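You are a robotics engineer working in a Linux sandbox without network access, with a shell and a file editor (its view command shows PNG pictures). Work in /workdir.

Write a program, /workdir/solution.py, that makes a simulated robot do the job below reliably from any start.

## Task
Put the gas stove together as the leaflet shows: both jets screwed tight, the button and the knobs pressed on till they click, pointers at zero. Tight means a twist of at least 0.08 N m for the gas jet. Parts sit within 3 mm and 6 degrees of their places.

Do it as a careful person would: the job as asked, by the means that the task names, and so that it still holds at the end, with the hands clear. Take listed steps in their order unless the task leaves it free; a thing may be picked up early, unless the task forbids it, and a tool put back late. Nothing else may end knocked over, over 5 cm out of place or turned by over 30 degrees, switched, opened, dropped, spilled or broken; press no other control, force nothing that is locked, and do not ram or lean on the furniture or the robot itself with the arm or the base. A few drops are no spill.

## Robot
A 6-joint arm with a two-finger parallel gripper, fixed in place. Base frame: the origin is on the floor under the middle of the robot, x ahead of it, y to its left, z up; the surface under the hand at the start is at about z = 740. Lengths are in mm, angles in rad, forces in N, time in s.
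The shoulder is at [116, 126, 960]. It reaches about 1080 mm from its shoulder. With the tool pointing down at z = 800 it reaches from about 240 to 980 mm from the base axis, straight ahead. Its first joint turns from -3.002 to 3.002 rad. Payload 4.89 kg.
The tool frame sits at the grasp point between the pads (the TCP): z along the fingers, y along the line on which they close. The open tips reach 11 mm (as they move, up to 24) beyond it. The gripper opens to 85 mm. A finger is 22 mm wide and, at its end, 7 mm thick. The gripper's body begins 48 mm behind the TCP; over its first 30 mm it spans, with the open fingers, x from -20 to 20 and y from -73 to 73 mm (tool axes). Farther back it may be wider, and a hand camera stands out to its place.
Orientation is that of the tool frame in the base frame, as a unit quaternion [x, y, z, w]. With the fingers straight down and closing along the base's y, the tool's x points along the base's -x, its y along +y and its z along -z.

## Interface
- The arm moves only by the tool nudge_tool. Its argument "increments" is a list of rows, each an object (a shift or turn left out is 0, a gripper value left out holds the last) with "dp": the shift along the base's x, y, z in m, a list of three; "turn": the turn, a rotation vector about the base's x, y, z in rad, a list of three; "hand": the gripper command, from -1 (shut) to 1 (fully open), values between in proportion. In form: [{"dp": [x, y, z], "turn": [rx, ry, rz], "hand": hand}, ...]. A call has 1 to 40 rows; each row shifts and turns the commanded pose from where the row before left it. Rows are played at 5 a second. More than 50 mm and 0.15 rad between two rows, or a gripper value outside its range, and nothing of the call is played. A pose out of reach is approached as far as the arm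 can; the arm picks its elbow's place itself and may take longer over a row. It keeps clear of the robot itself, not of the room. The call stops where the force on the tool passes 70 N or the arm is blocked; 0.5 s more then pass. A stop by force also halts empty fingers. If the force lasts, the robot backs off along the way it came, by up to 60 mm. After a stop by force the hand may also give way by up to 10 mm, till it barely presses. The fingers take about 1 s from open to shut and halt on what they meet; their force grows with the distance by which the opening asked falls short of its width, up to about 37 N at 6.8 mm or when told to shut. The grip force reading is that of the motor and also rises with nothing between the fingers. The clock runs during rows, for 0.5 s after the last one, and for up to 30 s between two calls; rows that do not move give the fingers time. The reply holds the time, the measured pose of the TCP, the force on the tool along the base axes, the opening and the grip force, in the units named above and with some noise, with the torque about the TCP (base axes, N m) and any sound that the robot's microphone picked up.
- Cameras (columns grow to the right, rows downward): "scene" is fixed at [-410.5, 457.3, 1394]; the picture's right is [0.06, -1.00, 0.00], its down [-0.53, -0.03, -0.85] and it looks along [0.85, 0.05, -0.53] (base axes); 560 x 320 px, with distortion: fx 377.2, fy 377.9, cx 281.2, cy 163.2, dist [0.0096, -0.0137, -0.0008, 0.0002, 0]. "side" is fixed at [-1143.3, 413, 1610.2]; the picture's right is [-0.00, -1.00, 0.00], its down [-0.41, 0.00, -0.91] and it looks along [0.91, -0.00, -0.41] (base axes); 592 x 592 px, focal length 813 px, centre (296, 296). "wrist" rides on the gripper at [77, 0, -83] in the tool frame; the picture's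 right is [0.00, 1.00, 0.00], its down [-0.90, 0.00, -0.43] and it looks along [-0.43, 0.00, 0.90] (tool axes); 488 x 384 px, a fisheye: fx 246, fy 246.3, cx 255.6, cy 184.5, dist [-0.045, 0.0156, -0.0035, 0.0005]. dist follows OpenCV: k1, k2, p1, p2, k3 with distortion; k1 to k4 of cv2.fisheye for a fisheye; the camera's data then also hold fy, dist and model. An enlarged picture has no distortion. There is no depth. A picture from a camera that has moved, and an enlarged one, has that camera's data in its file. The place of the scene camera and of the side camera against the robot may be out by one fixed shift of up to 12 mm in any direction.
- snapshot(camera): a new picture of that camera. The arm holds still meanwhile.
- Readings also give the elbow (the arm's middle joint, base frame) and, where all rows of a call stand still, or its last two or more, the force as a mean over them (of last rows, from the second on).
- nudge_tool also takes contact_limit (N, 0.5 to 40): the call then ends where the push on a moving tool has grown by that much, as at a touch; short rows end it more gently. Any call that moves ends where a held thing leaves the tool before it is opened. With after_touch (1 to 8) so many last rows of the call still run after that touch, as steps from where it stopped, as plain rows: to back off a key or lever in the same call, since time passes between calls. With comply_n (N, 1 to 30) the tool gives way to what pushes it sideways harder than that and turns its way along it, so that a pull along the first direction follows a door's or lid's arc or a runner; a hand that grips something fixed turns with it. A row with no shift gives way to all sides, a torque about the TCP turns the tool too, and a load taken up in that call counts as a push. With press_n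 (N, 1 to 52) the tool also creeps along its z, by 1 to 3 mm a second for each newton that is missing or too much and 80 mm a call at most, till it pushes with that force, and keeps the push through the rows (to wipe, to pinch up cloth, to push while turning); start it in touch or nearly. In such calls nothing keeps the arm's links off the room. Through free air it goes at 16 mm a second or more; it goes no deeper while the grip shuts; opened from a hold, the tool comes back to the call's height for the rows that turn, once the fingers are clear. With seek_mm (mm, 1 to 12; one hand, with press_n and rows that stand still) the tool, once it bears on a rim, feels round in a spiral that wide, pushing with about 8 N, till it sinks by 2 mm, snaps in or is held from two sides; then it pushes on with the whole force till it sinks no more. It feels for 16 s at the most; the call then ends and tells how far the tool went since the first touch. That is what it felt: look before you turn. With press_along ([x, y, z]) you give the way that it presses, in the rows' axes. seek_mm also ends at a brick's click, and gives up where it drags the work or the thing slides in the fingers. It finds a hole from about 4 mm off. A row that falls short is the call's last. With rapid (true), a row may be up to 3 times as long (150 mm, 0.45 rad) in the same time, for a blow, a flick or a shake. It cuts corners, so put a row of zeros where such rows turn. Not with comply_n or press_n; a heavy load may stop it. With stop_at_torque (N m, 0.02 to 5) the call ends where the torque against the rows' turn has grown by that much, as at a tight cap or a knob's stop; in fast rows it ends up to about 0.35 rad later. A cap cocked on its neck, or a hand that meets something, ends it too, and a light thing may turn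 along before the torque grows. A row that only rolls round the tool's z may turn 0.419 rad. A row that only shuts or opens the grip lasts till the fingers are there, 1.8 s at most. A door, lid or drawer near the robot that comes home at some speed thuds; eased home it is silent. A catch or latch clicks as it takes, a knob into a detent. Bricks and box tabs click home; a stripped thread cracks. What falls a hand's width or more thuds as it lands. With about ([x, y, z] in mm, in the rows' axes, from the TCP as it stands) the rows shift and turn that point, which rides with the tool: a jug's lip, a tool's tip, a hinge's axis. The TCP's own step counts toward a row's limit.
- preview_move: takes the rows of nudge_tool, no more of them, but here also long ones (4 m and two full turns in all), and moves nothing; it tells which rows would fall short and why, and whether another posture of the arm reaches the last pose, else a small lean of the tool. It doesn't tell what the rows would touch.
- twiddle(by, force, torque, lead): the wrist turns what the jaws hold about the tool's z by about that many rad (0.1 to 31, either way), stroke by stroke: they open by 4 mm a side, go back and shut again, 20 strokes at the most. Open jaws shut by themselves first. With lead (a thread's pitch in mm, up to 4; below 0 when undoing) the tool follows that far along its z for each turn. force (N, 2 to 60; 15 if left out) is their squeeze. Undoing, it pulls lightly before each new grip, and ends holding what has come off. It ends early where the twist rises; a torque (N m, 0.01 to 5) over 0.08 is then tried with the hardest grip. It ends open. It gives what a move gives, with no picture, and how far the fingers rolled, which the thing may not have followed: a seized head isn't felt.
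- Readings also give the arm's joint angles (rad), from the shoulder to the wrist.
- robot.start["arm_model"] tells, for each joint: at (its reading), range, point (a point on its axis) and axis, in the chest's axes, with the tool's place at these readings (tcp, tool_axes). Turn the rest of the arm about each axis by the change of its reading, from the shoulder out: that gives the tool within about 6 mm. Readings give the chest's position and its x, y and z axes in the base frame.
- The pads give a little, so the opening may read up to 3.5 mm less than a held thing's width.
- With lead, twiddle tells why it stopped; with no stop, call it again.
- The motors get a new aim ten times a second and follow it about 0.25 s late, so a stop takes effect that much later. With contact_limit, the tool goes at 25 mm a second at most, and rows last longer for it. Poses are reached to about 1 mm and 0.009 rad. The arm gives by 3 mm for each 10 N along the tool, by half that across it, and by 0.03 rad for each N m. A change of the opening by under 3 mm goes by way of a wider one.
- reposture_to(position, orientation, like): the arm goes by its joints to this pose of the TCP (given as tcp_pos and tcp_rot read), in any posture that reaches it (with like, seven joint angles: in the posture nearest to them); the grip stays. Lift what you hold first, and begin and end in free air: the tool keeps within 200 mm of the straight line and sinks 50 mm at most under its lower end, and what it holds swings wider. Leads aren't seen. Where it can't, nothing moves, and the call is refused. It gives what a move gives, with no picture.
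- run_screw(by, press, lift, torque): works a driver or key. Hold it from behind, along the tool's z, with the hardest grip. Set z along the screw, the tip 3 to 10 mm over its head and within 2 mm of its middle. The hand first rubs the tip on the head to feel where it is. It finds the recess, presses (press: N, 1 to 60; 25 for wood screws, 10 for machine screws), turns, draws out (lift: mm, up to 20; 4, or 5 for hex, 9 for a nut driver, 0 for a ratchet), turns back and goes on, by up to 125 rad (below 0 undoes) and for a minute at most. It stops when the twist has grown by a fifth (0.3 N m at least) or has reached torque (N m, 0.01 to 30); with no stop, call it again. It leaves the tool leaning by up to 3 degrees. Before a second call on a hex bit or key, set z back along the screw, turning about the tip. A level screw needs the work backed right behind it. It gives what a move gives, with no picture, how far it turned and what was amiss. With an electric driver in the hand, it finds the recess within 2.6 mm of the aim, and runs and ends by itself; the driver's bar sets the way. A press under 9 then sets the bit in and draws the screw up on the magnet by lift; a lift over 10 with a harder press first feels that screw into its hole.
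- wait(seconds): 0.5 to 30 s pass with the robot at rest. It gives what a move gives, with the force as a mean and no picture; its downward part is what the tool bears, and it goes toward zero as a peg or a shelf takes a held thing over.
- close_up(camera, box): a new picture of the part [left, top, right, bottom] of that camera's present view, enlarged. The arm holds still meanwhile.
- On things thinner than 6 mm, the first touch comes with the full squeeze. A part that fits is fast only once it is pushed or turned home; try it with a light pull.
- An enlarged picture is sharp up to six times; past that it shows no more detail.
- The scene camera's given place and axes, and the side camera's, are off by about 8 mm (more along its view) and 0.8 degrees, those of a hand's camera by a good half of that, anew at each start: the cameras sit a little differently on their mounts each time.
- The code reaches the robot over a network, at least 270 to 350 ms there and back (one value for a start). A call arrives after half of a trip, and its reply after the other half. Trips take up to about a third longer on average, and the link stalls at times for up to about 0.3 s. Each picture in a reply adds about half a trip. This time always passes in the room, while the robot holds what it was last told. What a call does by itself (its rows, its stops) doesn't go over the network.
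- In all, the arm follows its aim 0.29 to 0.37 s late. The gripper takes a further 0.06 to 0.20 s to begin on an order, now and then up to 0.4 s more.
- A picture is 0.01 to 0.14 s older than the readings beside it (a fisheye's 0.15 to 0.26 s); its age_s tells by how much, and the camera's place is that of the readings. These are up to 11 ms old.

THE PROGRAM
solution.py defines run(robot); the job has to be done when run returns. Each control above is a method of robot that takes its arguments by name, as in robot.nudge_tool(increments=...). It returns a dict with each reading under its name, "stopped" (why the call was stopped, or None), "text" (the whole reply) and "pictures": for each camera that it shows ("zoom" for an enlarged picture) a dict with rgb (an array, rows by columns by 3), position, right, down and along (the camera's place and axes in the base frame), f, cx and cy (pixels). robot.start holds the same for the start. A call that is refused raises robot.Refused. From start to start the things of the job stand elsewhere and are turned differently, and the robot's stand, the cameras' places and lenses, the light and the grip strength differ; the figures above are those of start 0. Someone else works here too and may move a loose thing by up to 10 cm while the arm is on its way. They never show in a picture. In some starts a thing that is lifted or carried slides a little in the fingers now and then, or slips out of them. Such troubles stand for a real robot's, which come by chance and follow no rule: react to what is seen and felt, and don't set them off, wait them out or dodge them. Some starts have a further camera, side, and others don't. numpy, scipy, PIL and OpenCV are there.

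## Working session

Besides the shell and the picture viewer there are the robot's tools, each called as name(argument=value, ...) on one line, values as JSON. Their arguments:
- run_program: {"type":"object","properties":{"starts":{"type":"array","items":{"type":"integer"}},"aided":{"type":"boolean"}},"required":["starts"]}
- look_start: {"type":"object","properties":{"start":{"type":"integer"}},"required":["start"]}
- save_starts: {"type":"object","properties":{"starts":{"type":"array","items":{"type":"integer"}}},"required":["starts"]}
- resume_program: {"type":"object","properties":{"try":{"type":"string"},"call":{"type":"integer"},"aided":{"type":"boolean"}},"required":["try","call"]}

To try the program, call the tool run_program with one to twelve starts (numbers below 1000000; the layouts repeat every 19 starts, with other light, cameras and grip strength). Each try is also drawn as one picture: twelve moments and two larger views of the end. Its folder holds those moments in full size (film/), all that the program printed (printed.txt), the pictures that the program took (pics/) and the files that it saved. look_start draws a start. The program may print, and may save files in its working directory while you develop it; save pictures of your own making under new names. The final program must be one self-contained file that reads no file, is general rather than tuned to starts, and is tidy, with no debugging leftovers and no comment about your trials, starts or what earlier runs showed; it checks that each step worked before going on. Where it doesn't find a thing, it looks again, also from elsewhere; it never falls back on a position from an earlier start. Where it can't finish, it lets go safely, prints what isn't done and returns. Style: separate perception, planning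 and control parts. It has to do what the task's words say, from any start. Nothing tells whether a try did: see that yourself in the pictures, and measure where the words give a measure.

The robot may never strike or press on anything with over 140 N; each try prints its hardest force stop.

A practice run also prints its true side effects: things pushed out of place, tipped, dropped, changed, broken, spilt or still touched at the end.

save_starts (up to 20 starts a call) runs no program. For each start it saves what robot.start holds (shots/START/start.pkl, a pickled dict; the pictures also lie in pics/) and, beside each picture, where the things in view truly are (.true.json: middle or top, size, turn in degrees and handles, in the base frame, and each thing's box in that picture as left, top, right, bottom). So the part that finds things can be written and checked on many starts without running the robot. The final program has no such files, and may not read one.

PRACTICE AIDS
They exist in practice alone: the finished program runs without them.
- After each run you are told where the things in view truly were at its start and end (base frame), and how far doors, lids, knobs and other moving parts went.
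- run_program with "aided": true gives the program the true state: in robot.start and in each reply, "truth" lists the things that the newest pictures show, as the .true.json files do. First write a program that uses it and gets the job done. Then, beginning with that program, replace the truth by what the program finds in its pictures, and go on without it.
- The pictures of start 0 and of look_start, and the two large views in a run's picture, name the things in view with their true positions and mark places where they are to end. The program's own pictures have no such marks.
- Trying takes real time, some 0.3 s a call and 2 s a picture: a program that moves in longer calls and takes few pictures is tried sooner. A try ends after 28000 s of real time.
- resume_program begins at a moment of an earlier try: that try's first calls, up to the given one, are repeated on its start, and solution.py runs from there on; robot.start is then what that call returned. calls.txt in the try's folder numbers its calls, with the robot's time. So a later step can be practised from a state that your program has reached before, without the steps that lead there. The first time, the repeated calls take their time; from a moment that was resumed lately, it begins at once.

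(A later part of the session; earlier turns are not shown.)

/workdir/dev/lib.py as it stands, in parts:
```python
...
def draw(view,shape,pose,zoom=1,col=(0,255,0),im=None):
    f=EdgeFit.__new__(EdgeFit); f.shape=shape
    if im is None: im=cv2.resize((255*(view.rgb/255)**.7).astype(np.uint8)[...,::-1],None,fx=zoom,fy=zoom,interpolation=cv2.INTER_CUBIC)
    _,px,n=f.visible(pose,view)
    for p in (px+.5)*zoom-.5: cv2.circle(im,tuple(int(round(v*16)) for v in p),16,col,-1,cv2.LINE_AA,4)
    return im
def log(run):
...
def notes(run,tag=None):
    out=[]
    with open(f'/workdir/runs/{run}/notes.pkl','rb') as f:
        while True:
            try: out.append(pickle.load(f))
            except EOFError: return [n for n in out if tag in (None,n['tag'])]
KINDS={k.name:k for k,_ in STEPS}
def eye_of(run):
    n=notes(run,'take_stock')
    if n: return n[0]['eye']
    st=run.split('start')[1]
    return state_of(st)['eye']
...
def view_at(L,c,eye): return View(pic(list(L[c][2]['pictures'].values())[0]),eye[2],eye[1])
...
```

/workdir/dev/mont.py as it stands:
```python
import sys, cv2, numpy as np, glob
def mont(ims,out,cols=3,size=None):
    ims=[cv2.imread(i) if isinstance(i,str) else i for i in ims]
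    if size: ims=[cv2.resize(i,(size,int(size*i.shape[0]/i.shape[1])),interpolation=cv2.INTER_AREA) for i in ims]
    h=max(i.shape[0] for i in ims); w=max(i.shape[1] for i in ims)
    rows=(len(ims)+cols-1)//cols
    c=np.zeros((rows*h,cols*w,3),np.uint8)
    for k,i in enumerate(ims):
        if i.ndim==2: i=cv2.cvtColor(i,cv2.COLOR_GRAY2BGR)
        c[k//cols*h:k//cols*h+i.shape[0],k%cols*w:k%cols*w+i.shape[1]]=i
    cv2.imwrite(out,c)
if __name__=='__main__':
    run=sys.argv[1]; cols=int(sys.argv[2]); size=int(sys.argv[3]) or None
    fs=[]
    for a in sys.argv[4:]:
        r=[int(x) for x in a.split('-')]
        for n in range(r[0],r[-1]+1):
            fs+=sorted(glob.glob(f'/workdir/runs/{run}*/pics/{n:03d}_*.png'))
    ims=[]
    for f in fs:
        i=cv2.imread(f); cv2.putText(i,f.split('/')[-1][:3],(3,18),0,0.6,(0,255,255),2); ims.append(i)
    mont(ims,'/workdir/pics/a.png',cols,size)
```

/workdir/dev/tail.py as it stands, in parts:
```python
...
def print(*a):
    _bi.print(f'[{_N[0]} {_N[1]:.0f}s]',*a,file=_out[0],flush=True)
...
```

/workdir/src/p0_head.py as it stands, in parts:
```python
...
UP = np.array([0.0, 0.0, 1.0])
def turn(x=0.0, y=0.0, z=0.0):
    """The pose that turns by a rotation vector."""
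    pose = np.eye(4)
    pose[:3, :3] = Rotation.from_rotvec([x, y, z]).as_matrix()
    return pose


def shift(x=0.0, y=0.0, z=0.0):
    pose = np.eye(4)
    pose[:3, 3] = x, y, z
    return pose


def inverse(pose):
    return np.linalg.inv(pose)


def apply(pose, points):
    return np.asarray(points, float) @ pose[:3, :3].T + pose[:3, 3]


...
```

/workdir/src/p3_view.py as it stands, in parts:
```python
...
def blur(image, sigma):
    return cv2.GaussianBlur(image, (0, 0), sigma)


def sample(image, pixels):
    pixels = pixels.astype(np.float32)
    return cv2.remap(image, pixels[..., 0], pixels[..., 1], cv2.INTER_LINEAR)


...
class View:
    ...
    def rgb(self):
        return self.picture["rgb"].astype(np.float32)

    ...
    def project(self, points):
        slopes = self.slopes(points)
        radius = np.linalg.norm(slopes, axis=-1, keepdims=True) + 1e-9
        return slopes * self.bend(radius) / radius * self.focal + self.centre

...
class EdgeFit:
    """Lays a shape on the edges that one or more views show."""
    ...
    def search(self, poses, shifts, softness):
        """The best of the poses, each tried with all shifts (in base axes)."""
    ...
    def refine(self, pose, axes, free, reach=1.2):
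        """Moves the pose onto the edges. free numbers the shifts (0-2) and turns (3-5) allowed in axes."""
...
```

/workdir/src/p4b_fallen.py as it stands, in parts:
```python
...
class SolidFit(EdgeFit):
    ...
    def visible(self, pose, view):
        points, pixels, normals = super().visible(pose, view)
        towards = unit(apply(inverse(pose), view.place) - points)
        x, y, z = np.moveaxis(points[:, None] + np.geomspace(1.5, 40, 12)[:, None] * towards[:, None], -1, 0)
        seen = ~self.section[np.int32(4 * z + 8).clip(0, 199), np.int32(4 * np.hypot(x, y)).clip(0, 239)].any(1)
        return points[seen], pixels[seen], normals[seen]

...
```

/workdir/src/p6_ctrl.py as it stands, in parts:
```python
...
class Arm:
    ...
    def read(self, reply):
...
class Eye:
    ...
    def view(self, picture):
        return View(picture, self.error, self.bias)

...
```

```bash
cd /workdir; cat dev/lib.py dev/x_exp2.py dev/t_fall.py dev/pv.py; ls runs | tail -20; python3 -c "
import pickle,glob
s=pickle.load(open(sorted(glob.glob('shots/*/start.pkl'))[0],'rb'))
m=s['arm_model']
for k in m: print(k,m[k])
"; cut -c1-200 dev/state.py | head -40
```

```text
import sys,pickle,json,time,glob,os; sys.path[:0]=['/workdir/dev','/workdir']
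for f in sorted(glob.glob('/workdir/src/p*.py')): exec(compile(open(f).read(),f,'exec'))
from mont import mont
np.set_printoptions(suppress=True,linewidth=200)
def draw(view,shape,pose,zoom=1,col=(0,255,0),im=None):
    f=EdgeFit.__new__(EdgeFit); f.shape=shape
    if im is None: im=cv2.resize((255*(view.rgb/255)**.7).astype(np.uint8)[...,::-1],None,fx=zoom,fy=zoom,interpolation=cv2.INTER_CUBIC)
    _,px,n=f.visible(pose,view)
    for p in (px+.5)*zoom-.5: cv2.circle(im,tuple(int(round(v*16)) for v in p),16,col,-1,cv2.LINE_AA,4)
    return im
def log(run):
    d=glob.glob(f'/workdir/runs/{run}')[0]; out=[]
    with open(d+'/log.pkl','rb') as f:
        while True:
            try: out.append(pickle.load(f))
            except EOFError: break
    files={}
    for j in sorted(glob.glob(d+'/pics/*.json')):
        if 'true' not in j: files.setdefault(j.split('_')[-1][:-5],[]).append(j[:-5]+'.png')
    n={c:0 for c in files}
    for name,k,r in out:
        for c,p in r.get('pictures',{}).items():
            p['file']=files[c][n[c]] if n[c]<len(files[c]) else None; n[c]+=1
    return out
def pic(p):
    p=dict(p); p['rgb']=cv2.imread(p['file'])[...,::-1].copy(); return p

def notes(run,tag=None):
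    out=[]
    with open(f'/workdir/runs/{run}/notes.pkl','rb') as f:
        while True:
            try: out.append(pickle.load(f))
            except EOFError: return [n for n in out if tag in (None,n['tag'])]
KINDS={k.name:k for k,_ in STEPS}
def eye_of(run):
    n=notes(run,'take_stock')
    if n: return n[0]['eye']
    st=run.split('start')[1]
    return state_of(st)['eye']
def state_of(st):
    f=sorted(glob.glob(f'/workdir/dev/cache_st_*_start{st}.pkl'))
    return pickle.load(open(f[-1],'rb')) if f else notes(f'016_start{st}','take_stock')[0]
def view_at(L,c,eye): return View(pic(list(L[c][2]['pictures'].values())[0]),eye[2],eye[1])
def held_pairs(run):
    L=log(run); eye=eye_of(run); out=[]; first=None
    for n in notes(run,'view_of_held'):
        n['view']=view_at(L,n['call'],eye); n['truth']=L[n['call']][2].get('truth'); n['kind']=KINDS[n['kind']]
        if 'hand' in L[n['call']-1][1].get('increments',[{}])[0] and L[n['call']-1][1]['increments'][0]['hand']==-1: first=n
        else: out.append((first,n))
    return out

GIRD={JET:(6,18),TUBE:(20,30),LARGE_CROWN:(18,58),SMALL_CROWN:(18,44),LARGE_CAP:(9.4,58),SMALL_CAP:(9.4,44),KNOB:(6,32),BUTTON:(9,19)}
def _where(j,kind,at):
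    r=j.robot.snapshot(camera='wrist'); ts=[t for t in r['truth'] if kind.name in t['name']]
    if not ts: return None
    return min(ts,key=lambda t:np.linalg.norm(np.array(t['centre'])-at))
def _study(j,kind,at):
    j.travel(j.world.lookout(at,330,UP,j.arm.aim),OPEN); t=_where(j,kind,at)
    print('LIES',kind.name,t and (t['centre'],t['tilt'],t['yaw']))
    if t is None: return
    c=np.array(t['centre']); calls=[]
    for k in range(3):
        j.look_at(c+np.random.uniform(-4,4,3),kind.span+60,UP+0.7*outward(np.array(yaw_of(j.world.table)+np.pi+2.1*k)),300 if kind.span>100 else 220); calls.append(_N[0])
    if kind in BARS:
        for s in (-1,1): j.eye.close(c+s*50*outward(np.radians(t['yaw'])),60)
    _note('stray',kind=kind.name,truth=t,calls=calls)
    j.world.racks.append(block(shift(*c[:2],c[2]-t['size'][2]/2),(0,0),kind.span/2,t['size'][2]+3))
def _lay(j,kind,end):
    w,a=j.world,j.arm; part=j.find(kind,w.home(*STEPS[0])); h,width=GIRD[kind]; blocks=w.blocks(but=part.pose); best=(np.inf,None)
    for yaw,side,depth in product(np.arange(12)*np.pi/6+np.pi/12,(-8,-4,0,4,8),(2,4,6)):
        tool=part.pose@turn(z=yaw)@shift(z=h)@DOWN@turn(y=0.9)@shift(side,0,depth-tip_reach(width))
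        if apply(tool,[(x,0,tip_reach(width)) for x in (-11,11)])[:,2].min()<part.pose[2,3]+1.2: continue
        c=w.cost(tool,width+12,blocks,60)+30*(8-depth)+3*abs(side)
        if c<best[0]: best=c,tool
    tool=best[1]; print('cost',best[0]); held=inverse(tool)@part.pose
    a.move(*w.route(a.aim,raised(tool,70),OPEN),raised(tool,30),opening=width+12,settle=True); a.align(); a.lower(30,5,4); a.grip(0); print('w',a.width)
    w.loose.remove(part); a.move(raised(a.aim,80),step=15)
    spot=w.free_spot(kind); best=(np.inf,None)
    for yaw in np.arange(12)*np.pi/6:
        t=spot@turn(z=yaw)@DOWN@turn(y=end)
        low=min(apply(t@held,kind.shape[:,:3])[:,2].min(),apply(t,[(x,0,tip_reach(width)) for x in (-11,11)])[:,2].min())
        t=raised(t,spot[2,3]+2-low); c=w.cost(t,width+12,w.blocks(),60)
        if c<best[0]: best=c,t
    t=best[1]; print('cost',best[0]); j.part,j.held=part,held; j.travel(raised(t,60)); j.part=None
    a.move(raised(t,10),settle=True); a.lower(10,3,2); a.grip(width+14); a.move(raised(a.aim,70),step=15)
    _study(j,kind,spot[:3,3])
def _drop(j,kind,share,step):
    w,a=j.world,j.arm; home=w.home(*STEPS[0]); j.take(kind,home); part=j.part
    top=raised(a.aim,85 if kind not in BARS else 75); way=(w.stove@STOVE_MIDDLE-top)[:3,3]*[1,1,0]
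    a.move(a.reach.within(top,8)); n=int(np.linalg.norm(way)*share/step)
    d=unit(way)*step/1000; rows=[dict(dp=list(d)) for _ in range(n)]+[dict(dp=list(d),hand=0.9)]+[dict(dp=list(d))]*2+[dict()]*2
    a.read(j.robot.nudge_tool(increments=rows)); a.aim=a.pose; j.part=None; a.opening=80
    _study(j,kind,a.pose[:3,3]*[1,1,0]+[0,0,760]-2*1000*d)
def _jrun(j):
    j.prepare()
    def do(f,*a):
        try: f(j,*a)
        except Setback as e: print('SETBACK',e); j.part=None; j.arm.move(raised(j.arm.aim,60))
    if j.start_no==0:
        for kind,end in ((JET,-0.67),(TUBE,-0.67),(BUTTON,-0.67),(KNOB,-0.67),(SMALL_CROWN,-0.95),(SMALL_CAP,-0.95),(LARGE_CROWN,-0.95),(LARGE_CAP,-0.95)): do(_lay,kind,end)
        do(_drop,LOWER_BAR,0.1,20)
    else:
        for kind,share,step in {5:((TUBE,0.1,35),(TUBE,0.9,30),(JET,0.1,35),(JET,0.8,35),(BUTTON,0.2,35),(KNOB,0.8,40),(SMALL_CROWN,0.6,40),(LARGE_CAP,0.6,35),(DISH,0.5,30),(UPPER_BAR,0,2),(LOWER_BAR,0.2,25)),
                                11:((DISH,0.2,30),(TUBE,0,3),(JET,0,3),(BUTTON,0,3),(TUBE,0.3,40),(KNOB,0.2,40),(LARGE_CROWN,0.5,40),(SMALL_CAP,0.8,35),(UPPER_BAR,0.7,25),(LOWER_BAR,0,6))}[j.start_no]: do(_drop,kind,share,step)
    c=_N[0]; j.overview(); _note('overview',first=c,loose=[(p.kind.name,p.pose) for p in j.world.loose])
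Job.run=_jrun
exec(open('/workdir/dev/lib.py').read())
from multiprocessing import Pool
def crop(im,v,c,s,n=250):
    p=v.project(c); s=v.scale(c)*s
    M=np.array([[2*s/n,0,p[0]-s],[0,2*s/n,p[1]-s]]); return cv2.warpAffine(im,M,(n,n),flags=cv2.INTER_CUBIC|cv2.WARP_INVERSE_MAP)
def one(a):
    run,i=a; L=log(run); eye=eye_of(run); n=notes(run,'stray')[i]; kind=KINDS[n['kind']]; c=np.array(n['truth']['centre']); tt=n['truth']['tilt']
    if run=='018_start0' and i==2 and BUT: kind=BUTTON; c=np.array(BUT)
    views=[view_at(L,k,eye) for k in n['calls']]; t=time.time(); rng=np.random.default_rng(i)
    spot=c+rng.uniform(-1,1,3)*[10,10,15]; pose,q=fit_fallen(kind,views,spot,[]); f=SolidFit(kind,views)
    mid=apply(pose,kind.height/2*UP); ims=[]
    for v in views:
        im=(255*(v.rgb/255)**.7).astype(np.uint8)[...,::-1].copy()
        for p in f.visible(pose,v)[1]: cv2.circle(im,tuple(int(round(x*16)) for x in p),20,(0,255,0),-1,cv2.LINE_AA,4)
        ims.append(crop(im,v,mid,max(kind.span,kind.height)*0.62+5))
    return f"{run[9:]}:{i} {kind.name:18s} d {(mid-c).round(1)} tilt {np.degrees(tilt_of(pose)):.0f}/{tt} q {q:.2f} {time.time()-t:.0f}s",ims
BUT=None
if __name__=='__main__':
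    jobs=[(r,i) for r in ('018_start0','018_start5','018_start11') for i in range(len(notes(r,'stray')))]
    if sys.argv[1:]: jobs=[('018_start'+a.split(':')[0],int(a.split(':')[1])) for a in sys.argv[1:]]
    with Pool(2) as p: res=p.map(one,jobs,1)
    for s,_ in res: print(s)
    pickle.dump([r[1] for r in res],open('/tmp/ims.pkl','wb'))
    mont([i for r in res[:8] for i in r[1]],'/workdir/pics/a.png',6,250)
# pv.py cols size run:call,call ...  -> pics/a.png (pictures by call number)
exec(open('/workdir/dev/lib.py').read())
ims=[]
for a in sys.argv[3:]:
    run,cs=a.split(':'); L=log(run)
    for c in cs.split(','):
        c=int(c)
        while not L[c][2].get('pictures'): c-=1
        p=list(L[c][2]['pictures'].values())[0]; im=cv2.imread(p['file']); im=(255*(im/255.)**.75).astype(np.uint8)
        cv2.putText(im,run[4:].replace('start','s')+':%d'%c,(3,22),0,0.8,(0,255,255),2); ims.append(im)
mont(ims,'/workdir/pics/a.png',int(sys.argv[1]),int(sys.argv[2]) or None)
015_start17
015_start3
016_start10
016_start11
016_start12
016_start14
016_start15
016_start2
016_start4
016_start5
016_start6
016_start7
016_start8
016_start9
017_start3
017_start4
017_start7
018_start0
018_start11
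018_start5
at [-0.41748, 0.17994, 0.0, 1.62647, 1.80659, 1.5708, -0.41748]
range [[-2.96706, 2.96706], [-1.65806, 1.95477], [0.0, 0.0], [0.03491, 2.86234], [-1.15192, 4.76475], [-2.96706, 2.96706], [-3.05433, 3.05433]]
point [[60.0, 0.0, 0.0], [115.9, 126.2, 0.0], [115.9, 126.2, 0.0], [132.4, -24.4, 418.1], [480.8, -179.0, 326.6], [532.3, -62.9, 326.6], [623.7, -103.4, 226.6]]
axis [[0.0, 0.0, 1.0], [0.4054, 0.9141, 0.0], [0.0, 0.0, 0.0], [0.4054, 0.9141, 0.0], [-0.4054, -0.9141, 0.0], [-0.9141, 0.4054, -0.0002], [0.0002, 0.0, -1.0]]
slides [False, False, False, False, False, False, False]
tcp [623.8, -103.4, 84.6]
tool_axes [[-1.0, 0.0, -0.0002], [0.0, 1.0, 0.0], [0.0002, 0.0, -1.0]]


import base64,zlib,pickle
_S=pickle.loads(zlib.decompress(base64.b64decode(b'eJysnXlATdv7/0+jRprIkEaJUyeVOcM5Z21zhaLMooFkSBNSSFFJyVAhZCjRNg+ViNNeS0mEzJQpKXM0GBL9aj3H9f1dH5fr6o97X57zrLWfvfba66yz13s/K1Q+oVZbhtf8NyW+y5L4LjFyfoHz4
KINDS={k.name:k for k,_ in STEPS}
def _prepare(j):
    key=np.r_[j.robot.start['tcp_pos'],j.robot.start['pictures']['scene']['position']]
    s=min(_S,key=lambda s:np.linalg.norm(s['key']-key)); assert np.linalg.norm(s['key']-key)<3
    j.start_no=int(s['run'].split('start')[1])
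    j.eye.mount,j.eye.bias,j.eye.error=s['eye']; j.set_stove(s['stove']); j.specks=s['specks'].astype(float); w=j.world
    w.leaflet,w.rims=s['leaflet'],s['rims']; w.loose=[Part(KINDS[n],p) for n,p in s['loose']]
    w.note_racks()
    j.arm.move(raised(j.arm.aim,1060-j.arm.aim[2,3]),opening=OPEN,settle=True)
Job.prepare=_prepare
```

```bash
cd /workdir; python3 -c "
exec(open('dev/lib.py').read())
for r in ('018_start0','018_start5','018_start11'):
    for i,n in enumerate(notes(r,'stray')):
        if 'bar' in n['kind']: print(r,i,n['kind'],n['calls'],n['truth'])
L=log('018_start0')
for t in L[0][2]['truth']: print(t['name'],t.get('centre'),t.get('size'))
"; grep -n "fit_standing lower\|fit_standing upper" runs/016_start6/out.txt | head
```

```text
018_start0 6 lower pan bar [180, 183, 186] {'name': 'lower pan bar', 'centre': [338.0, 740.0, 754.0], 'size': [153.0, 6.0, 95.0], 'yaw': 49.0, 'tilt': 75, 'foot_top_z': [740.0, 769.0]}
018_start5 8 upper pan bar [198, 201, 203] {'name': 'upper pan bar', 'centre': [702.0, 402.0, 807.0], 'size': [153.0, 6.0, 95.0], 'yaw': -11.0, 'tilt': 9, 'foot_top_z': [748.0, 866.0]}
018_start5 9 lower pan bar [221, 224, 226] {'name': 'lower pan bar', 'centre': [672.0, 234.0, 756.0], 'size': [153.0, 6.0, 95.0], 'yaw': -19.0, 'tilt': 90, 'foot_top_z': [740.0, 772.0]}
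018_start11 7 upper pan bar [179, 181, 184] {'name': 'upper pan bar', 'centre': [649.0, 155.0, 796.0], 'size': [153.0, 6.0, 95.0], 'yaw': 0.0, 'tilt': 82, 'foot_top_z': [786.0, 805.0]}
018_start11 8 lower pan bar [199, 201, 203] {'name': 'lower pan bar', 'centre': [621.0, 465.0, 794.0], 'size': [153.0, 6.0, 95.0], 'yaw': 3.0, 'tilt': 1, 'foot_top_z': [746.0, 841.0]}
gas stove body [527.0, 476.0, 775.0] [360.0, 227.0, 70.0]
drip dish [389.0, 709.0, 749.0] [110.0, 110.0, 19.0]
mixer tube [286.0, 556.0, 760.0] [30.0, 29.0, 40.0]
large flame crown [146.0, 642.0, 752.0] [58.0, 58.0, 24.0]
large burner cap [362.0, 356.0, 747.0] [58.0, 57.0, 14.0]
lower pan bar [286.0, 800.0, 793.0] [153.0, 6.0, 95.0]
upper pan bar [255.0, 825.0, 793.0] [153.0, 6.0, 95.0]
drip dish [788.0, 374.0, 749.0] [110.0, 110.0, 19.0]
mixer tube [459.0, 230.0, 760.0] [30.0, 29.0, 40.0]
small flame crown [844.0, 115.0, 752.0] [44.0, 44.0, 24.0]
small burner cap [633.0, 134.0, 747.0] [44.0, 43.0, 14.0]
lower pan bar [837.0, 279.0, 793.0] [153.0, 6.0, 95.0]
upper pan bar [864.0, 249.0, 793.0] [153.0, 6.0, 95.0]
gas jet [288.0, 455.0, 748.0] [18.0, 18.0, 16.0]
stove knob [307.0, 634.0, 753.0] [32.0, 31.0, 26.0]
gas jet [378.0, 252.0, 748.0] [18.0, 18.0, 16.0]
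3:[45 93s]   fit_standing lower pan bar [] (693.1 394.3 745.6 y175.7 t0.0) 12 -> [(694.3 397.9 745.6 y174.3 t0.0) 0.80] 
4:[45 93s]   fit_standing lower pan bar [] (695.0 433.3 745.6 y175.7 t0.0) 12 -> [(698.5 436.1 745.6 y176.7 t0.0) 0.60] 
5:[45 93s]   fit_standing lower pan bar [] (596.5 -395.0 745.6 y1.7 t0.0) 12 -> [(594.1 -397.6 745.6 y0.7 t0.0) 0.85] 
6:[45 93s]   fit_standing lower pan bar [] (591.8 -437.1 745.6 y178.7 t0.0) 12 -> [(594.6 -437.5 745.6 y-179.4 t0.0) 0.72] 
87:[234 663s]   fit_standing lower pan bar [] (693.4 394.2 745.6 y175.7 t0.0) 12 -> [(694.3 397.7 745.6 y174.4 t0.0) 0.81] 
88:[234 663s]   fit_standing lower pan bar [] (695.2 433.3 745.6 y175.7 t0.0) 12 -> [(698.3 437.5 745.6 y174.6 t0.0) 0.63] 
89:[234 663s]   fit_standing lower pan bar [] (592.0 -437.1 745.6 y1.7 t0.0) 12 -> [(594.9 -438.0 745.6 y0.6 t0.0) 0.82] 
90:[234 663s]   fit_standing lower pan bar [] (596.7 -395.0 745.6 y1.7 t0.0) 12 -> [(594.7 -397.6 745.6 y0.6 t0.0) 0.84] 
100:[275 749s]   fit_standing lower pan bar [] (690.4 394.1 745.6 y175.7 t0.0) 12 -> [(693.9 397.8 745.6 y174.4 t0.0) 0.81] 
101:[275 749s]   fit_standing lower pan bar [] (695.2 433.3 745.6 y175.7 t0.0) 12 -> [(698.0 437.5 745.6 y174.6 t0.0) 0.63] 
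```

```bash
cd /workdir; python3 dev/pv.py 3 500 018_start0:180,183,186 018_start5:221,224,226 018_start11:179,181,184
```

```text
(no output)
```

View /workdir/pics/a.png

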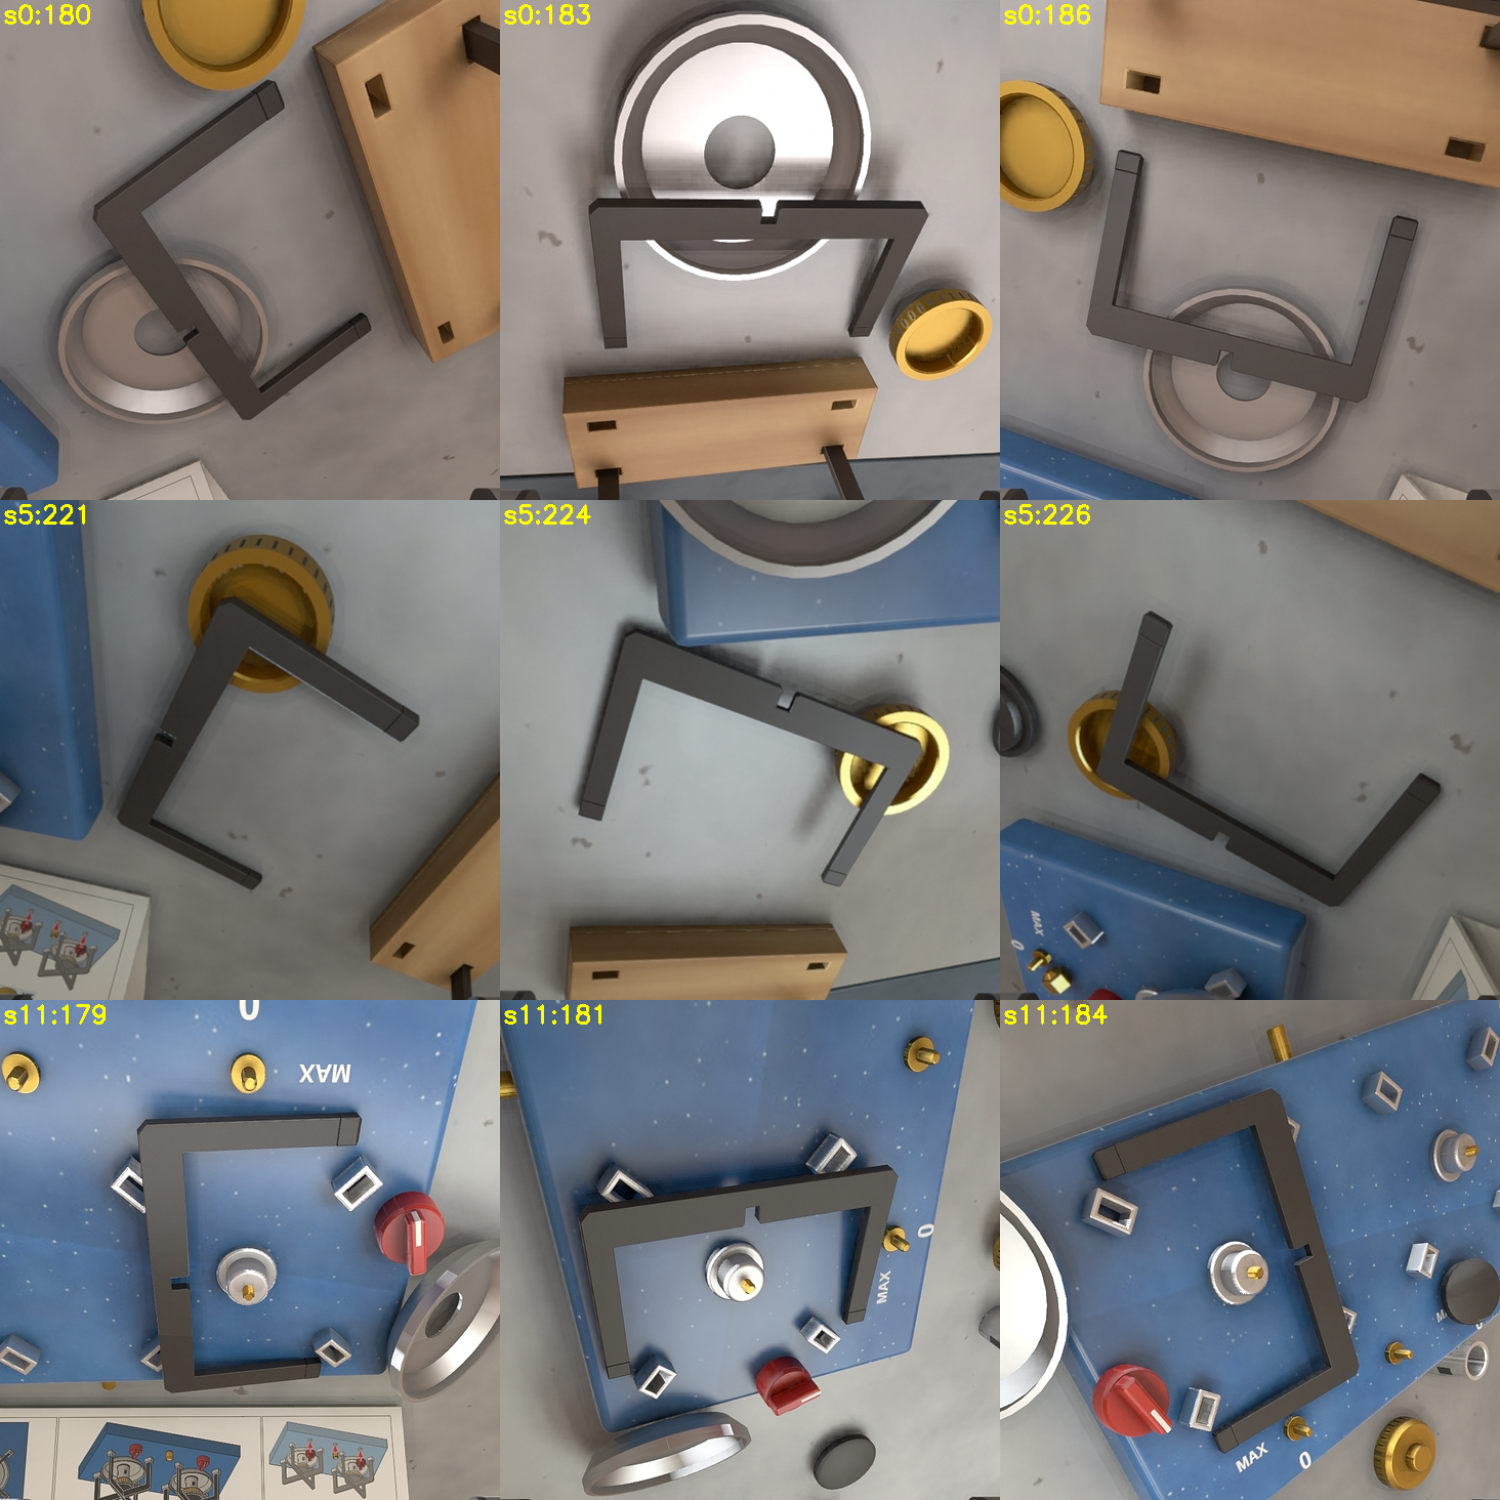

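```bash
cd /workdir; cat > /tmp/t.py <<'E'
exec(open('dev/lib.py').read())
ims=[]
for st in (6,8,9,11,12,15,4,5,7,10):
    run=f'016_start{st}'; L=log(run); eye=eye_of(run)
    for n in notes(run,'view_of_held'):
        if 'upper' in n['kind']:
            v=view_at(L,n['call'],eye); mid=n['held'][:3,3]
            print(run,n['call'],n['kind'],mid.round(1),v.size)
            im=(255*(v.rgb/255)**.6).astype(np.uint8)[...,::-1].copy()
            cv2.putText(im,f"{st}:{n['call']} {mid[0]:.0f}",(3,22),0,0.8,(0,255,255),2); ims.append(im)
mont(ims[:12],'/workdir/pics/a.png',4,380)
E
python3 /tmp/t.py
```

```text
016_start6 416 upper pan bar [ 19.7   0.  104.7] [488 488]
016_start6 425 upper pan bar [ 19.7   0.  104.7] [488 488]
016_start6 449 upper pan bar [ 20.3  -0.  104.6] [488 488]
016_start6 458 upper pan bar [ 20.3  -0.  104.6] [488 488]
016_start6 481 upper pan bar [ 19.7   0.  105.6] [488 488]
016_start6 520 upper pan bar [ 40.2   0.  104.8] [488 488]
016_start8 293 upper pan bar [52.   0.  97.9] [488 488]
016_start8 314 upper pan bar [ 19.7  -0.  104.1] [488 488]
016_start9 260 upper pan bar [-40.1   0.  105.7] [488 488]
016_start9 277 upper pan bar [ 21.    0.  105.1] [488 488]
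016_start11 293 upper pan bar [-38.    0.  106.6] [488 488]
016_start11 303 upper pan bar [-38.    0.  106.6] [488 488]
016_start11 334 upper pan bar [-40.    0.  104.8] [488 488]
016_start11 356 upper pan bar [ 18.8   0.  104.4] [488 488]
016_start12 299 upper pan bar [-40.    0.  104.5] [488 488]
016_start12 320 upper pan bar [-20.8  -0.  104.7] [488 488]
016_start15 277 upper pan bar [-34.7  -0.  107.9] [488 488]
016_start15 295 upper pan bar [-20.6  -0.  104.7] [488 488]
016_start4 537 upper pan bar [-20.    0.  111.6] [488 488]
016_start4 547 upper pan bar [-20.    0.  111.6] [488 488]
016_start4 575 upper pan bar [-19.3   0.  112.4] [488 488]
016_start4 596 upper pan bar [ 22.6   0.  104.9] [488 488]
016_start5 476 upper pan bar [  3.6  -0.  114. ] [488 488]
016_start5 498 upper pan bar [ 19.8   0.  105.9] [488 488]
016_start7 269 upper pan bar [-40.    0.  104.4] [488 488]
016_start7 278 upper pan bar [-40.    0.  104.4] [488 488]
016_start7 303 upper pan bar [-39.    0.  104.9] [488 488]
016_start7 322 upper pan bar [-21.   -0.  105.3] [488 488]
016_start7 331 upper pan bar [-21.   -0.  105.3] [488 488]
016_start7 355 upper pan bar [-20.3   0.  105.4] [488 488]
016_start10 321 upper pan bar [-39.9   0.  105.5] [488 488]
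016_start10 329 upper pan bar [-39.9   0.  105.5] [488 488]
016_start10 356 upper pan bar [ 21.1   0.  104.1] [488 488]
016_start10 377 upper pan bar [ 19.9   0.  105.6] [488 488]
```

View /workdir/pics/a.png

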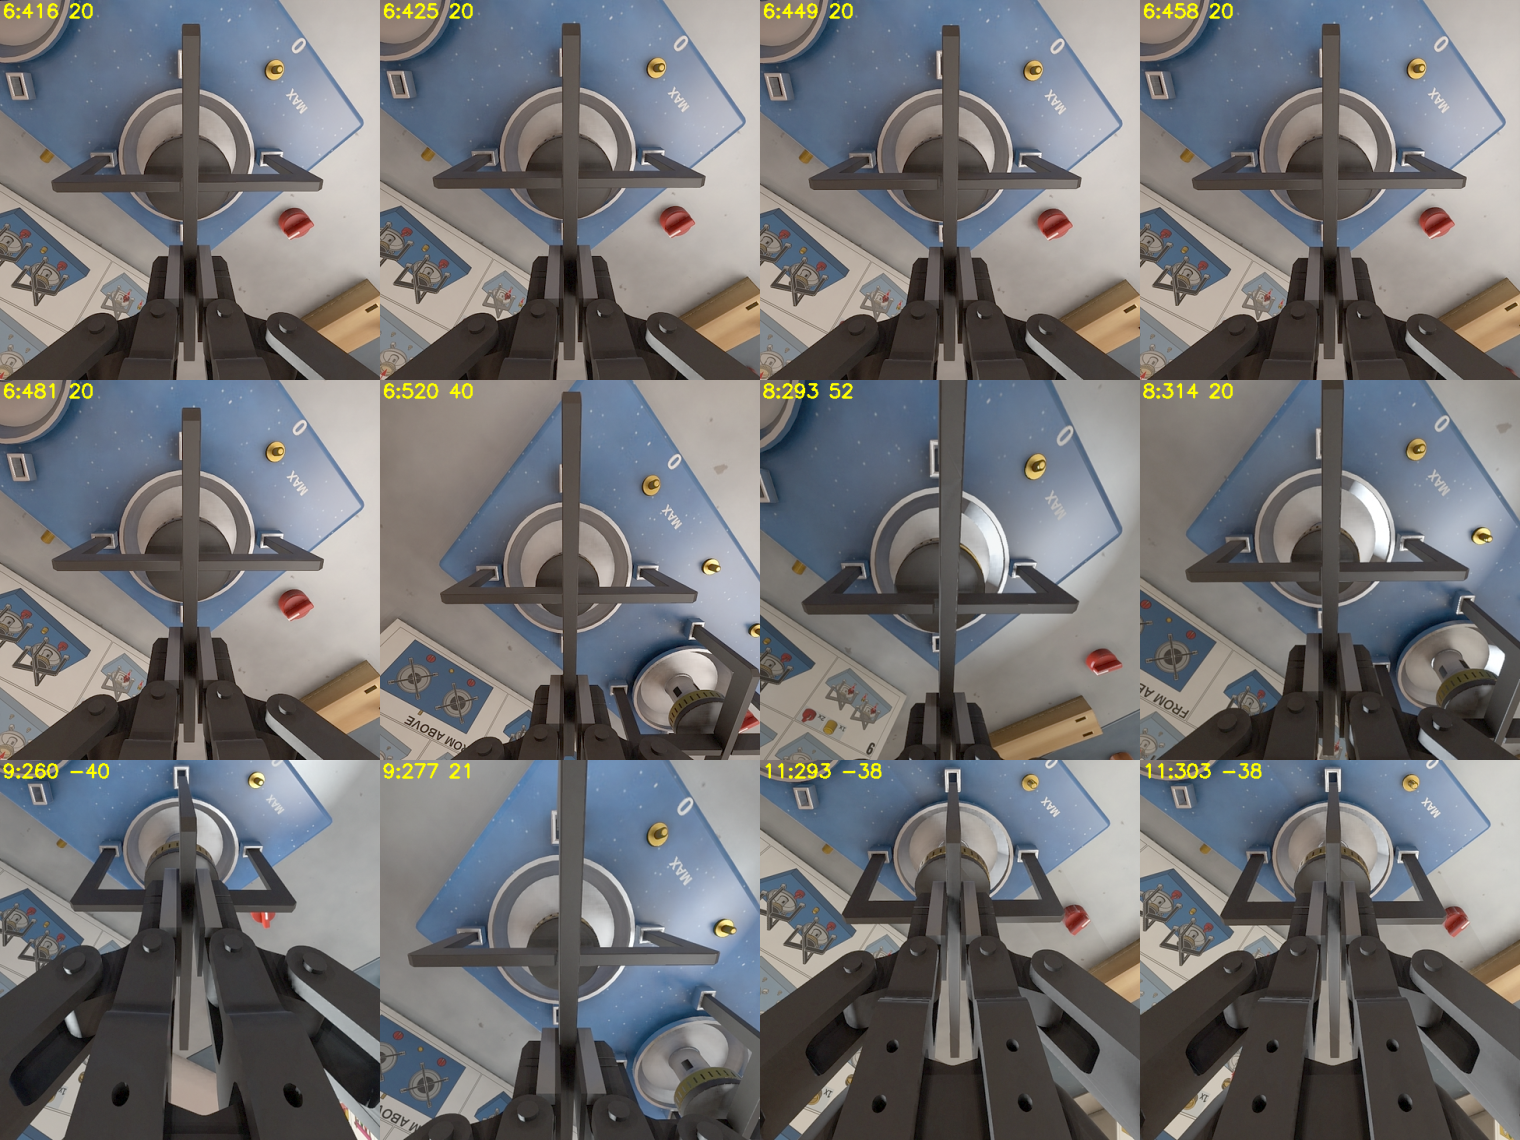

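```bash
cd /workdir; cat > dev/t_hb.py <<'E'
exec(open('/workdir/dev/lib.py').read())
def fit_held_bar(kind, view, tool, expected):
    shape = SOLIDS[kind].shape
    fit = EdgeFit(shape, [view])
    pose = fit.refine(tool @ expected, tool, (1,))
    fit.shape = shape[(abs(shape[:, 4]) > 0.9) & (abs(shape[:, 0]) > 70)]
    light = blur(np.log(view.rgb.max(-1) + 10), 0.8)
    grip, best = tool @ shift(z=18), (-9, None)
    for pitch, down in product(np.arange(-0.2, 0.2, 0.004), np.arange(-1, 10, 0.5)):
        guess = grip @ shift(z=down) @ turn(y=pitch) @ inverse(grip) @ pose
        points, pixels, normals = fit.visible(guess, view)
        if not len(points): continue
        normals *= np.sign(((pixels - view.project(apply(guess, 87 * UP))) * normals).sum(1))[:, None]
        steps = sample(light, pixels + 1.5 * normals[None]) - sample(light, pixels - 1.5 * normals[None]) 
        inner = sample(light, pixels - np.arange(2, 14)[:,None,None] * normals[None]).max(0)
        mark = (np.minimum(sample(light, pixels + 1.5 * normals[None]) - inner,0.6)+0.3*steps).sum() - 2 * abs(pitch) - 0.02 * abs(down)
        if mark > best[0]: best = mark, guess, pitch, down, len(points)
    return best
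ims=[]
for st in (6,8,9,11,12,15,4,5,7,10):
    run=f'016_start{st}'; L=log(run); eye=eye_of(run)
    for n in notes(run,'view_of_held'):
        if 'bar' in n['kind'] and n['held'][0,3]<-10:
            v=view_at(L,n['call'],eye); kind=KINDS[n['kind']]; t=time.time()
            m,pose,p,d,k=fit_held_bar(kind,v,n['tool'],n['held'])
            print(run,n['call'],n['kind'],n['held'][:3,3].round(1),'mark %.1f pitch %.1f down %.1f n %d %.1fs'%(m,np.degrees(p),d,k,time.time()-t))
            ims.append(draw(v,SOLIDS[kind].shape,pose)[:,144:344])
mont(ims[:16],'/workdir/pics/a.png',8,None)
E
python3 dev/t_hb.py; cat dev/mont.py
```

```text
016_start9 260 upper pan bar [-40.1   0.  105.7] mark 3.0 pitch 2.5 down 0.0 n 6 1.5s
016_start11 293 upper pan bar [-38.    0.  106.6] mark 3.0 pitch 3.9 down 0.0 n 6 1.5s
016_start11 303 upper pan bar [-38.    0.  106.6] mark 2.9 pitch 4.6 down -1.0 n 6 1.2s
016_start11 334 upper pan bar [-40.    0.  104.8] mark 1.9 pitch 4.6 down -1.0 n 6 1.4s
016_start12 299 upper pan bar [-40.    0.  104.5] mark 3.2 pitch 3.9 down 0.0 n 6 1.4s
016_start12 320 upper pan bar [-20.8  -0.  104.7] mark 4.9 pitch 1.4 down -1.0 n 6 1.1s
016_start15 241 lower pan bar [-40.8   0.  104.9] mark 2.7 pitch 4.8 down 0.0 n 6 1.4s
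016_start15 277 upper pan bar [-34.7  -0.  107.9] mark 2.8 pitch -1.6 down 3.0 n 6 1.5s
016_start15 295 upper pan bar [-20.6  -0.  104.7] mark 2.6 pitch 2.8 down 2.5 n 6 1.5s
016_start4 417 lower pan bar [-33.8   0.  108.1] mark 3.4 pitch -0.9 down 2.5 n 6 1.5s
016_start4 537 upper pan bar [-20.    0.  111.6] mark 2.5 pitch -0.9 down 2.5 n 6 1.6s
016_start4 547 upper pan bar [-20.    0.  111.6] mark 2.7 pitch 0.2 down 3.0 n 6 1.6s
016_start4 575 upper pan bar [-19.3   0.  112.4] mark 5.2 pitch -0.9 down 2.5 n 6 1.4s
016_start7 269 upper pan bar [-40.    0.  104.4] mark 2.9 pitch 4.1 down 0.5 n 6 1.1s
016_start7 278 upper pan bar [-40.    0.  104.4] mark 2.5 pitch 3.9 down -0.5 n 6 1.2s
016_start7 303 upper pan bar [-39.    0.  104.9] mark 3.0 pitch 3.9 down 0.0 n 6 1.3s
016_start7 322 upper pan bar [-21.   -0.  105.3] mark 2.4 pitch 3.7 down 2.0 n 6 1.2s
016_start7 331 upper pan bar [-21.   -0.  105.3] mark 3.9 pitch 1.8 down 4.0 n 6 1.3s
016_start7 355 upper pan bar [-20.3   0.  105.4] mark 3.9 pitch 1.1 down -1.0 n 6 1.5s
016_start10 321 upper pan bar [-39.9   0.  105.5] mark 4.0 pitch 4.6 down 0.0 n 6 1.3s
016_start10 329 upper pan bar [-39.9   0.  105.5] mark 2.9 pitch 4.1 down 7.5 n 6 1.4s
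import sys, cv2, numpy as np, glob
def mont(ims,out,cols=3,size=None):
    ims=[cv2.imread(i) if isinstance(i,str) else i for i in ims]
    if size: ims=[cv2.resize(i,(size,int(size*i.shape[0]/i.shape[1])),interpolation=cv2.INTER_AREA) for i in ims]
    h=max(i.shape[0] for i in ims); w=max(i.shape[1] for i in ims)
    rows=(len(ims)+cols-1)//cols
    c=np.zeros((rows*h,cols*w,3),np.uint8)
    for k,i in enumerate(ims):
        if i.ndim==2: i=cv2.cvtColor(i,cv2.COLOR_GRAY2BGR)
        c[k//cols*h:k//cols*h+i.shape[0],k%cols*w:k%cols*w+i.shape[1]]=i
    cv2.imwrite(out,c)
if __name__=='__main__':
    run=sys.argv[1]; cols=int(sys.argv[2]); size=int(sys.argv[3]) or None
    fs=[]
    for a in sys.argv[4:]:
        r=[int(x) for x in a.split('-')]
        for n in range(r[0],r[-1]+1):
            fs+=sorted(glob.glob(f'/workdir/runs/{run}*/pics/{n:03d}_*.png'))
    ims=[]
    for f in fs:
        i=cv2.imread(f); cv2.putText(i,f.split('/')[-1][:3],(3,18),0,0.6,(0,255,255),2); ims.append(i)
    mont(ims,'/workdir/pics/a.png',cols,size)
```

View /workdir/pics/a.png

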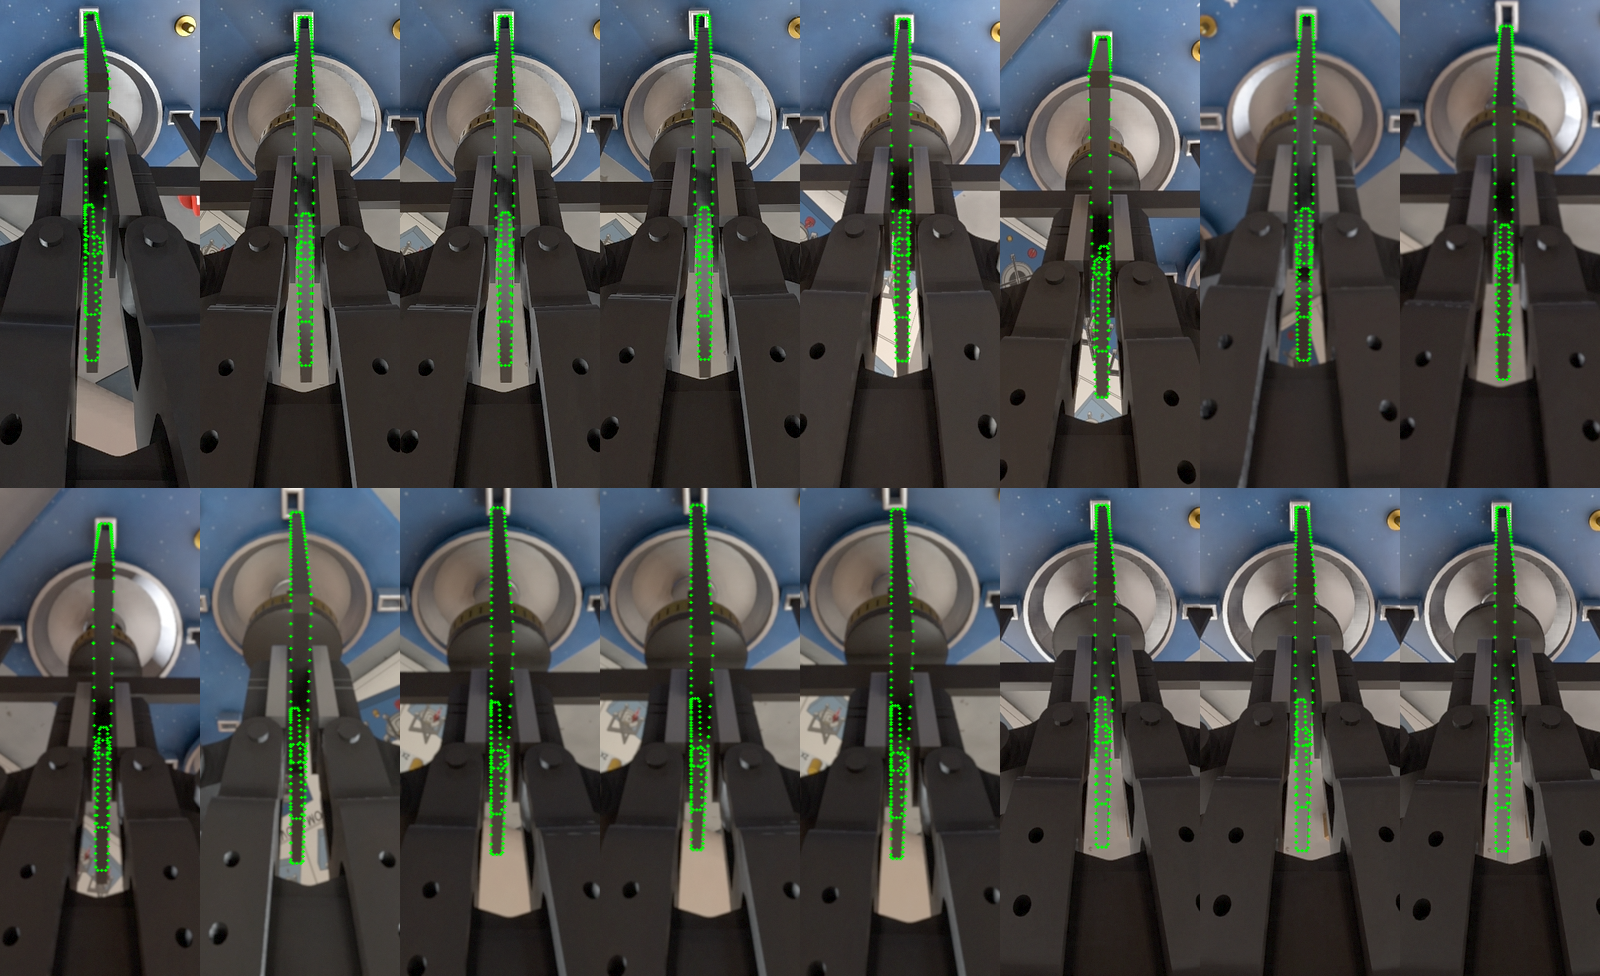

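```bash
cd /workdir; cp -r src src_bak1; python3 - <<'E'
import re,glob,collections,numpy as np
q=collections.defaultdict(list); h=collections.defaultdict(list)
for f in glob.glob('runs/01[67]_*/out.txt'):
    L=open(f).read().split('\n')
    for i,l in enumerate(L):
        m=re.search(r'fit_standing ([a-z ]+) \[.*\) 10 -> \[\(.*\) ([\d.-]+)\]',l)
        if m and i+1<len(L) and any(' take ' in x for x in L[i+1:i+3]): 
            k=[x for x in L[:i] if '== mount' in x][-1]
            if m[1] in k: q[m[1]].append(float(m[2]))
        m=re.search(r'fit_held ([a-z ]+) .* ([\d.-]+)\]',l)
        if m: h[m[1]].append(float(m[2]))
for k in q: print(k,len(q[k]),np.sort(q[k])[:5],np.median(q[k]),'held',np.sort(h[k])[:5],np.median(h[k]) if h[k] else '')
E
grep -h "not where it was" runs/01[5-8]*/out.txt | sort | uniq -c | head -20
```

```text
drip dish 31 [0.83 0.85 0.86 0.88 0.88] 0.91 held [0.64 0.65 0.65 0.66 0.66] 0.68
gas jet 26 [0.77 0.79 0.8  0.81 0.83] 0.855 held [0.6  0.7  0.72 0.72 0.73] 0.77
mixer tube 28 [0.77 0.78 0.8  0.81 0.82] 0.85 held [0.64 0.65 0.68 0.68 0.69] 0.74
large flame crown 11 [0.83 0.85 0.87 0.87 0.88] 0.88 held [0.7  0.72 0.72 0.73 0.74] 0.76
small flame crown 13 [0.8  0.81 0.83 0.83 0.83] 0.84 held [0.71 0.72 0.73 0.74 0.76] 0.76
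large burner cap 14 [0.78 0.8  0.81 0.84 0.85] 0.87 held [0.69 0.7  0.72 0.73 0.75] 0.76
small burner cap 12 [0.78 0.82 0.84 0.84 0.84] 0.855 held [0.63 0.65 0.66 0.7  0.71] 0.725
lower pan bar 25 [0.8  0.84 0.85 0.85 0.86] 0.88 held [0.33 0.39 0.48 0.51 0.53] 0.61
upper pan bar 32 [0.68 0.7  0.72 0.73 0.73] 0.84 held [0.4  0.43 0.46 0.47 0.49] 0.6
button 12 [0.9  0.91 0.91 0.91 0.92] 0.92 held [0.7  0.7  0.7  0.72 0.74] 0.75
knob 25 [0.72 0.72 0.74 0.74 0.74] 0.78 held [0.52 0.55 0.55 0.56 0.57] 0.6
      1 [122 305s] the drip dish is not where it was seen
      1 [127 317s] the drip dish is not where it was seen
      1 [150 374s] the drip dish is not where it was seen
      1 [174 434s] the drip dish is not where it was seen
      1 [214 630s] the large burner cap is not where it was seen
      1 [225 532s] the drip dish is not where it was seen
      1 [232 548s] the drip dish is not where it was seen
      1 [441 1085s] the lower pan bar is not where it was seen
      1 [462 1234s] the knob is not where it was seen
      1 [49 50s] the drip dish is not where it was seen
      1 [625 1604s] the button is not where it was seen
      1 [99 248s] the drip dish is not where it was seen
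```

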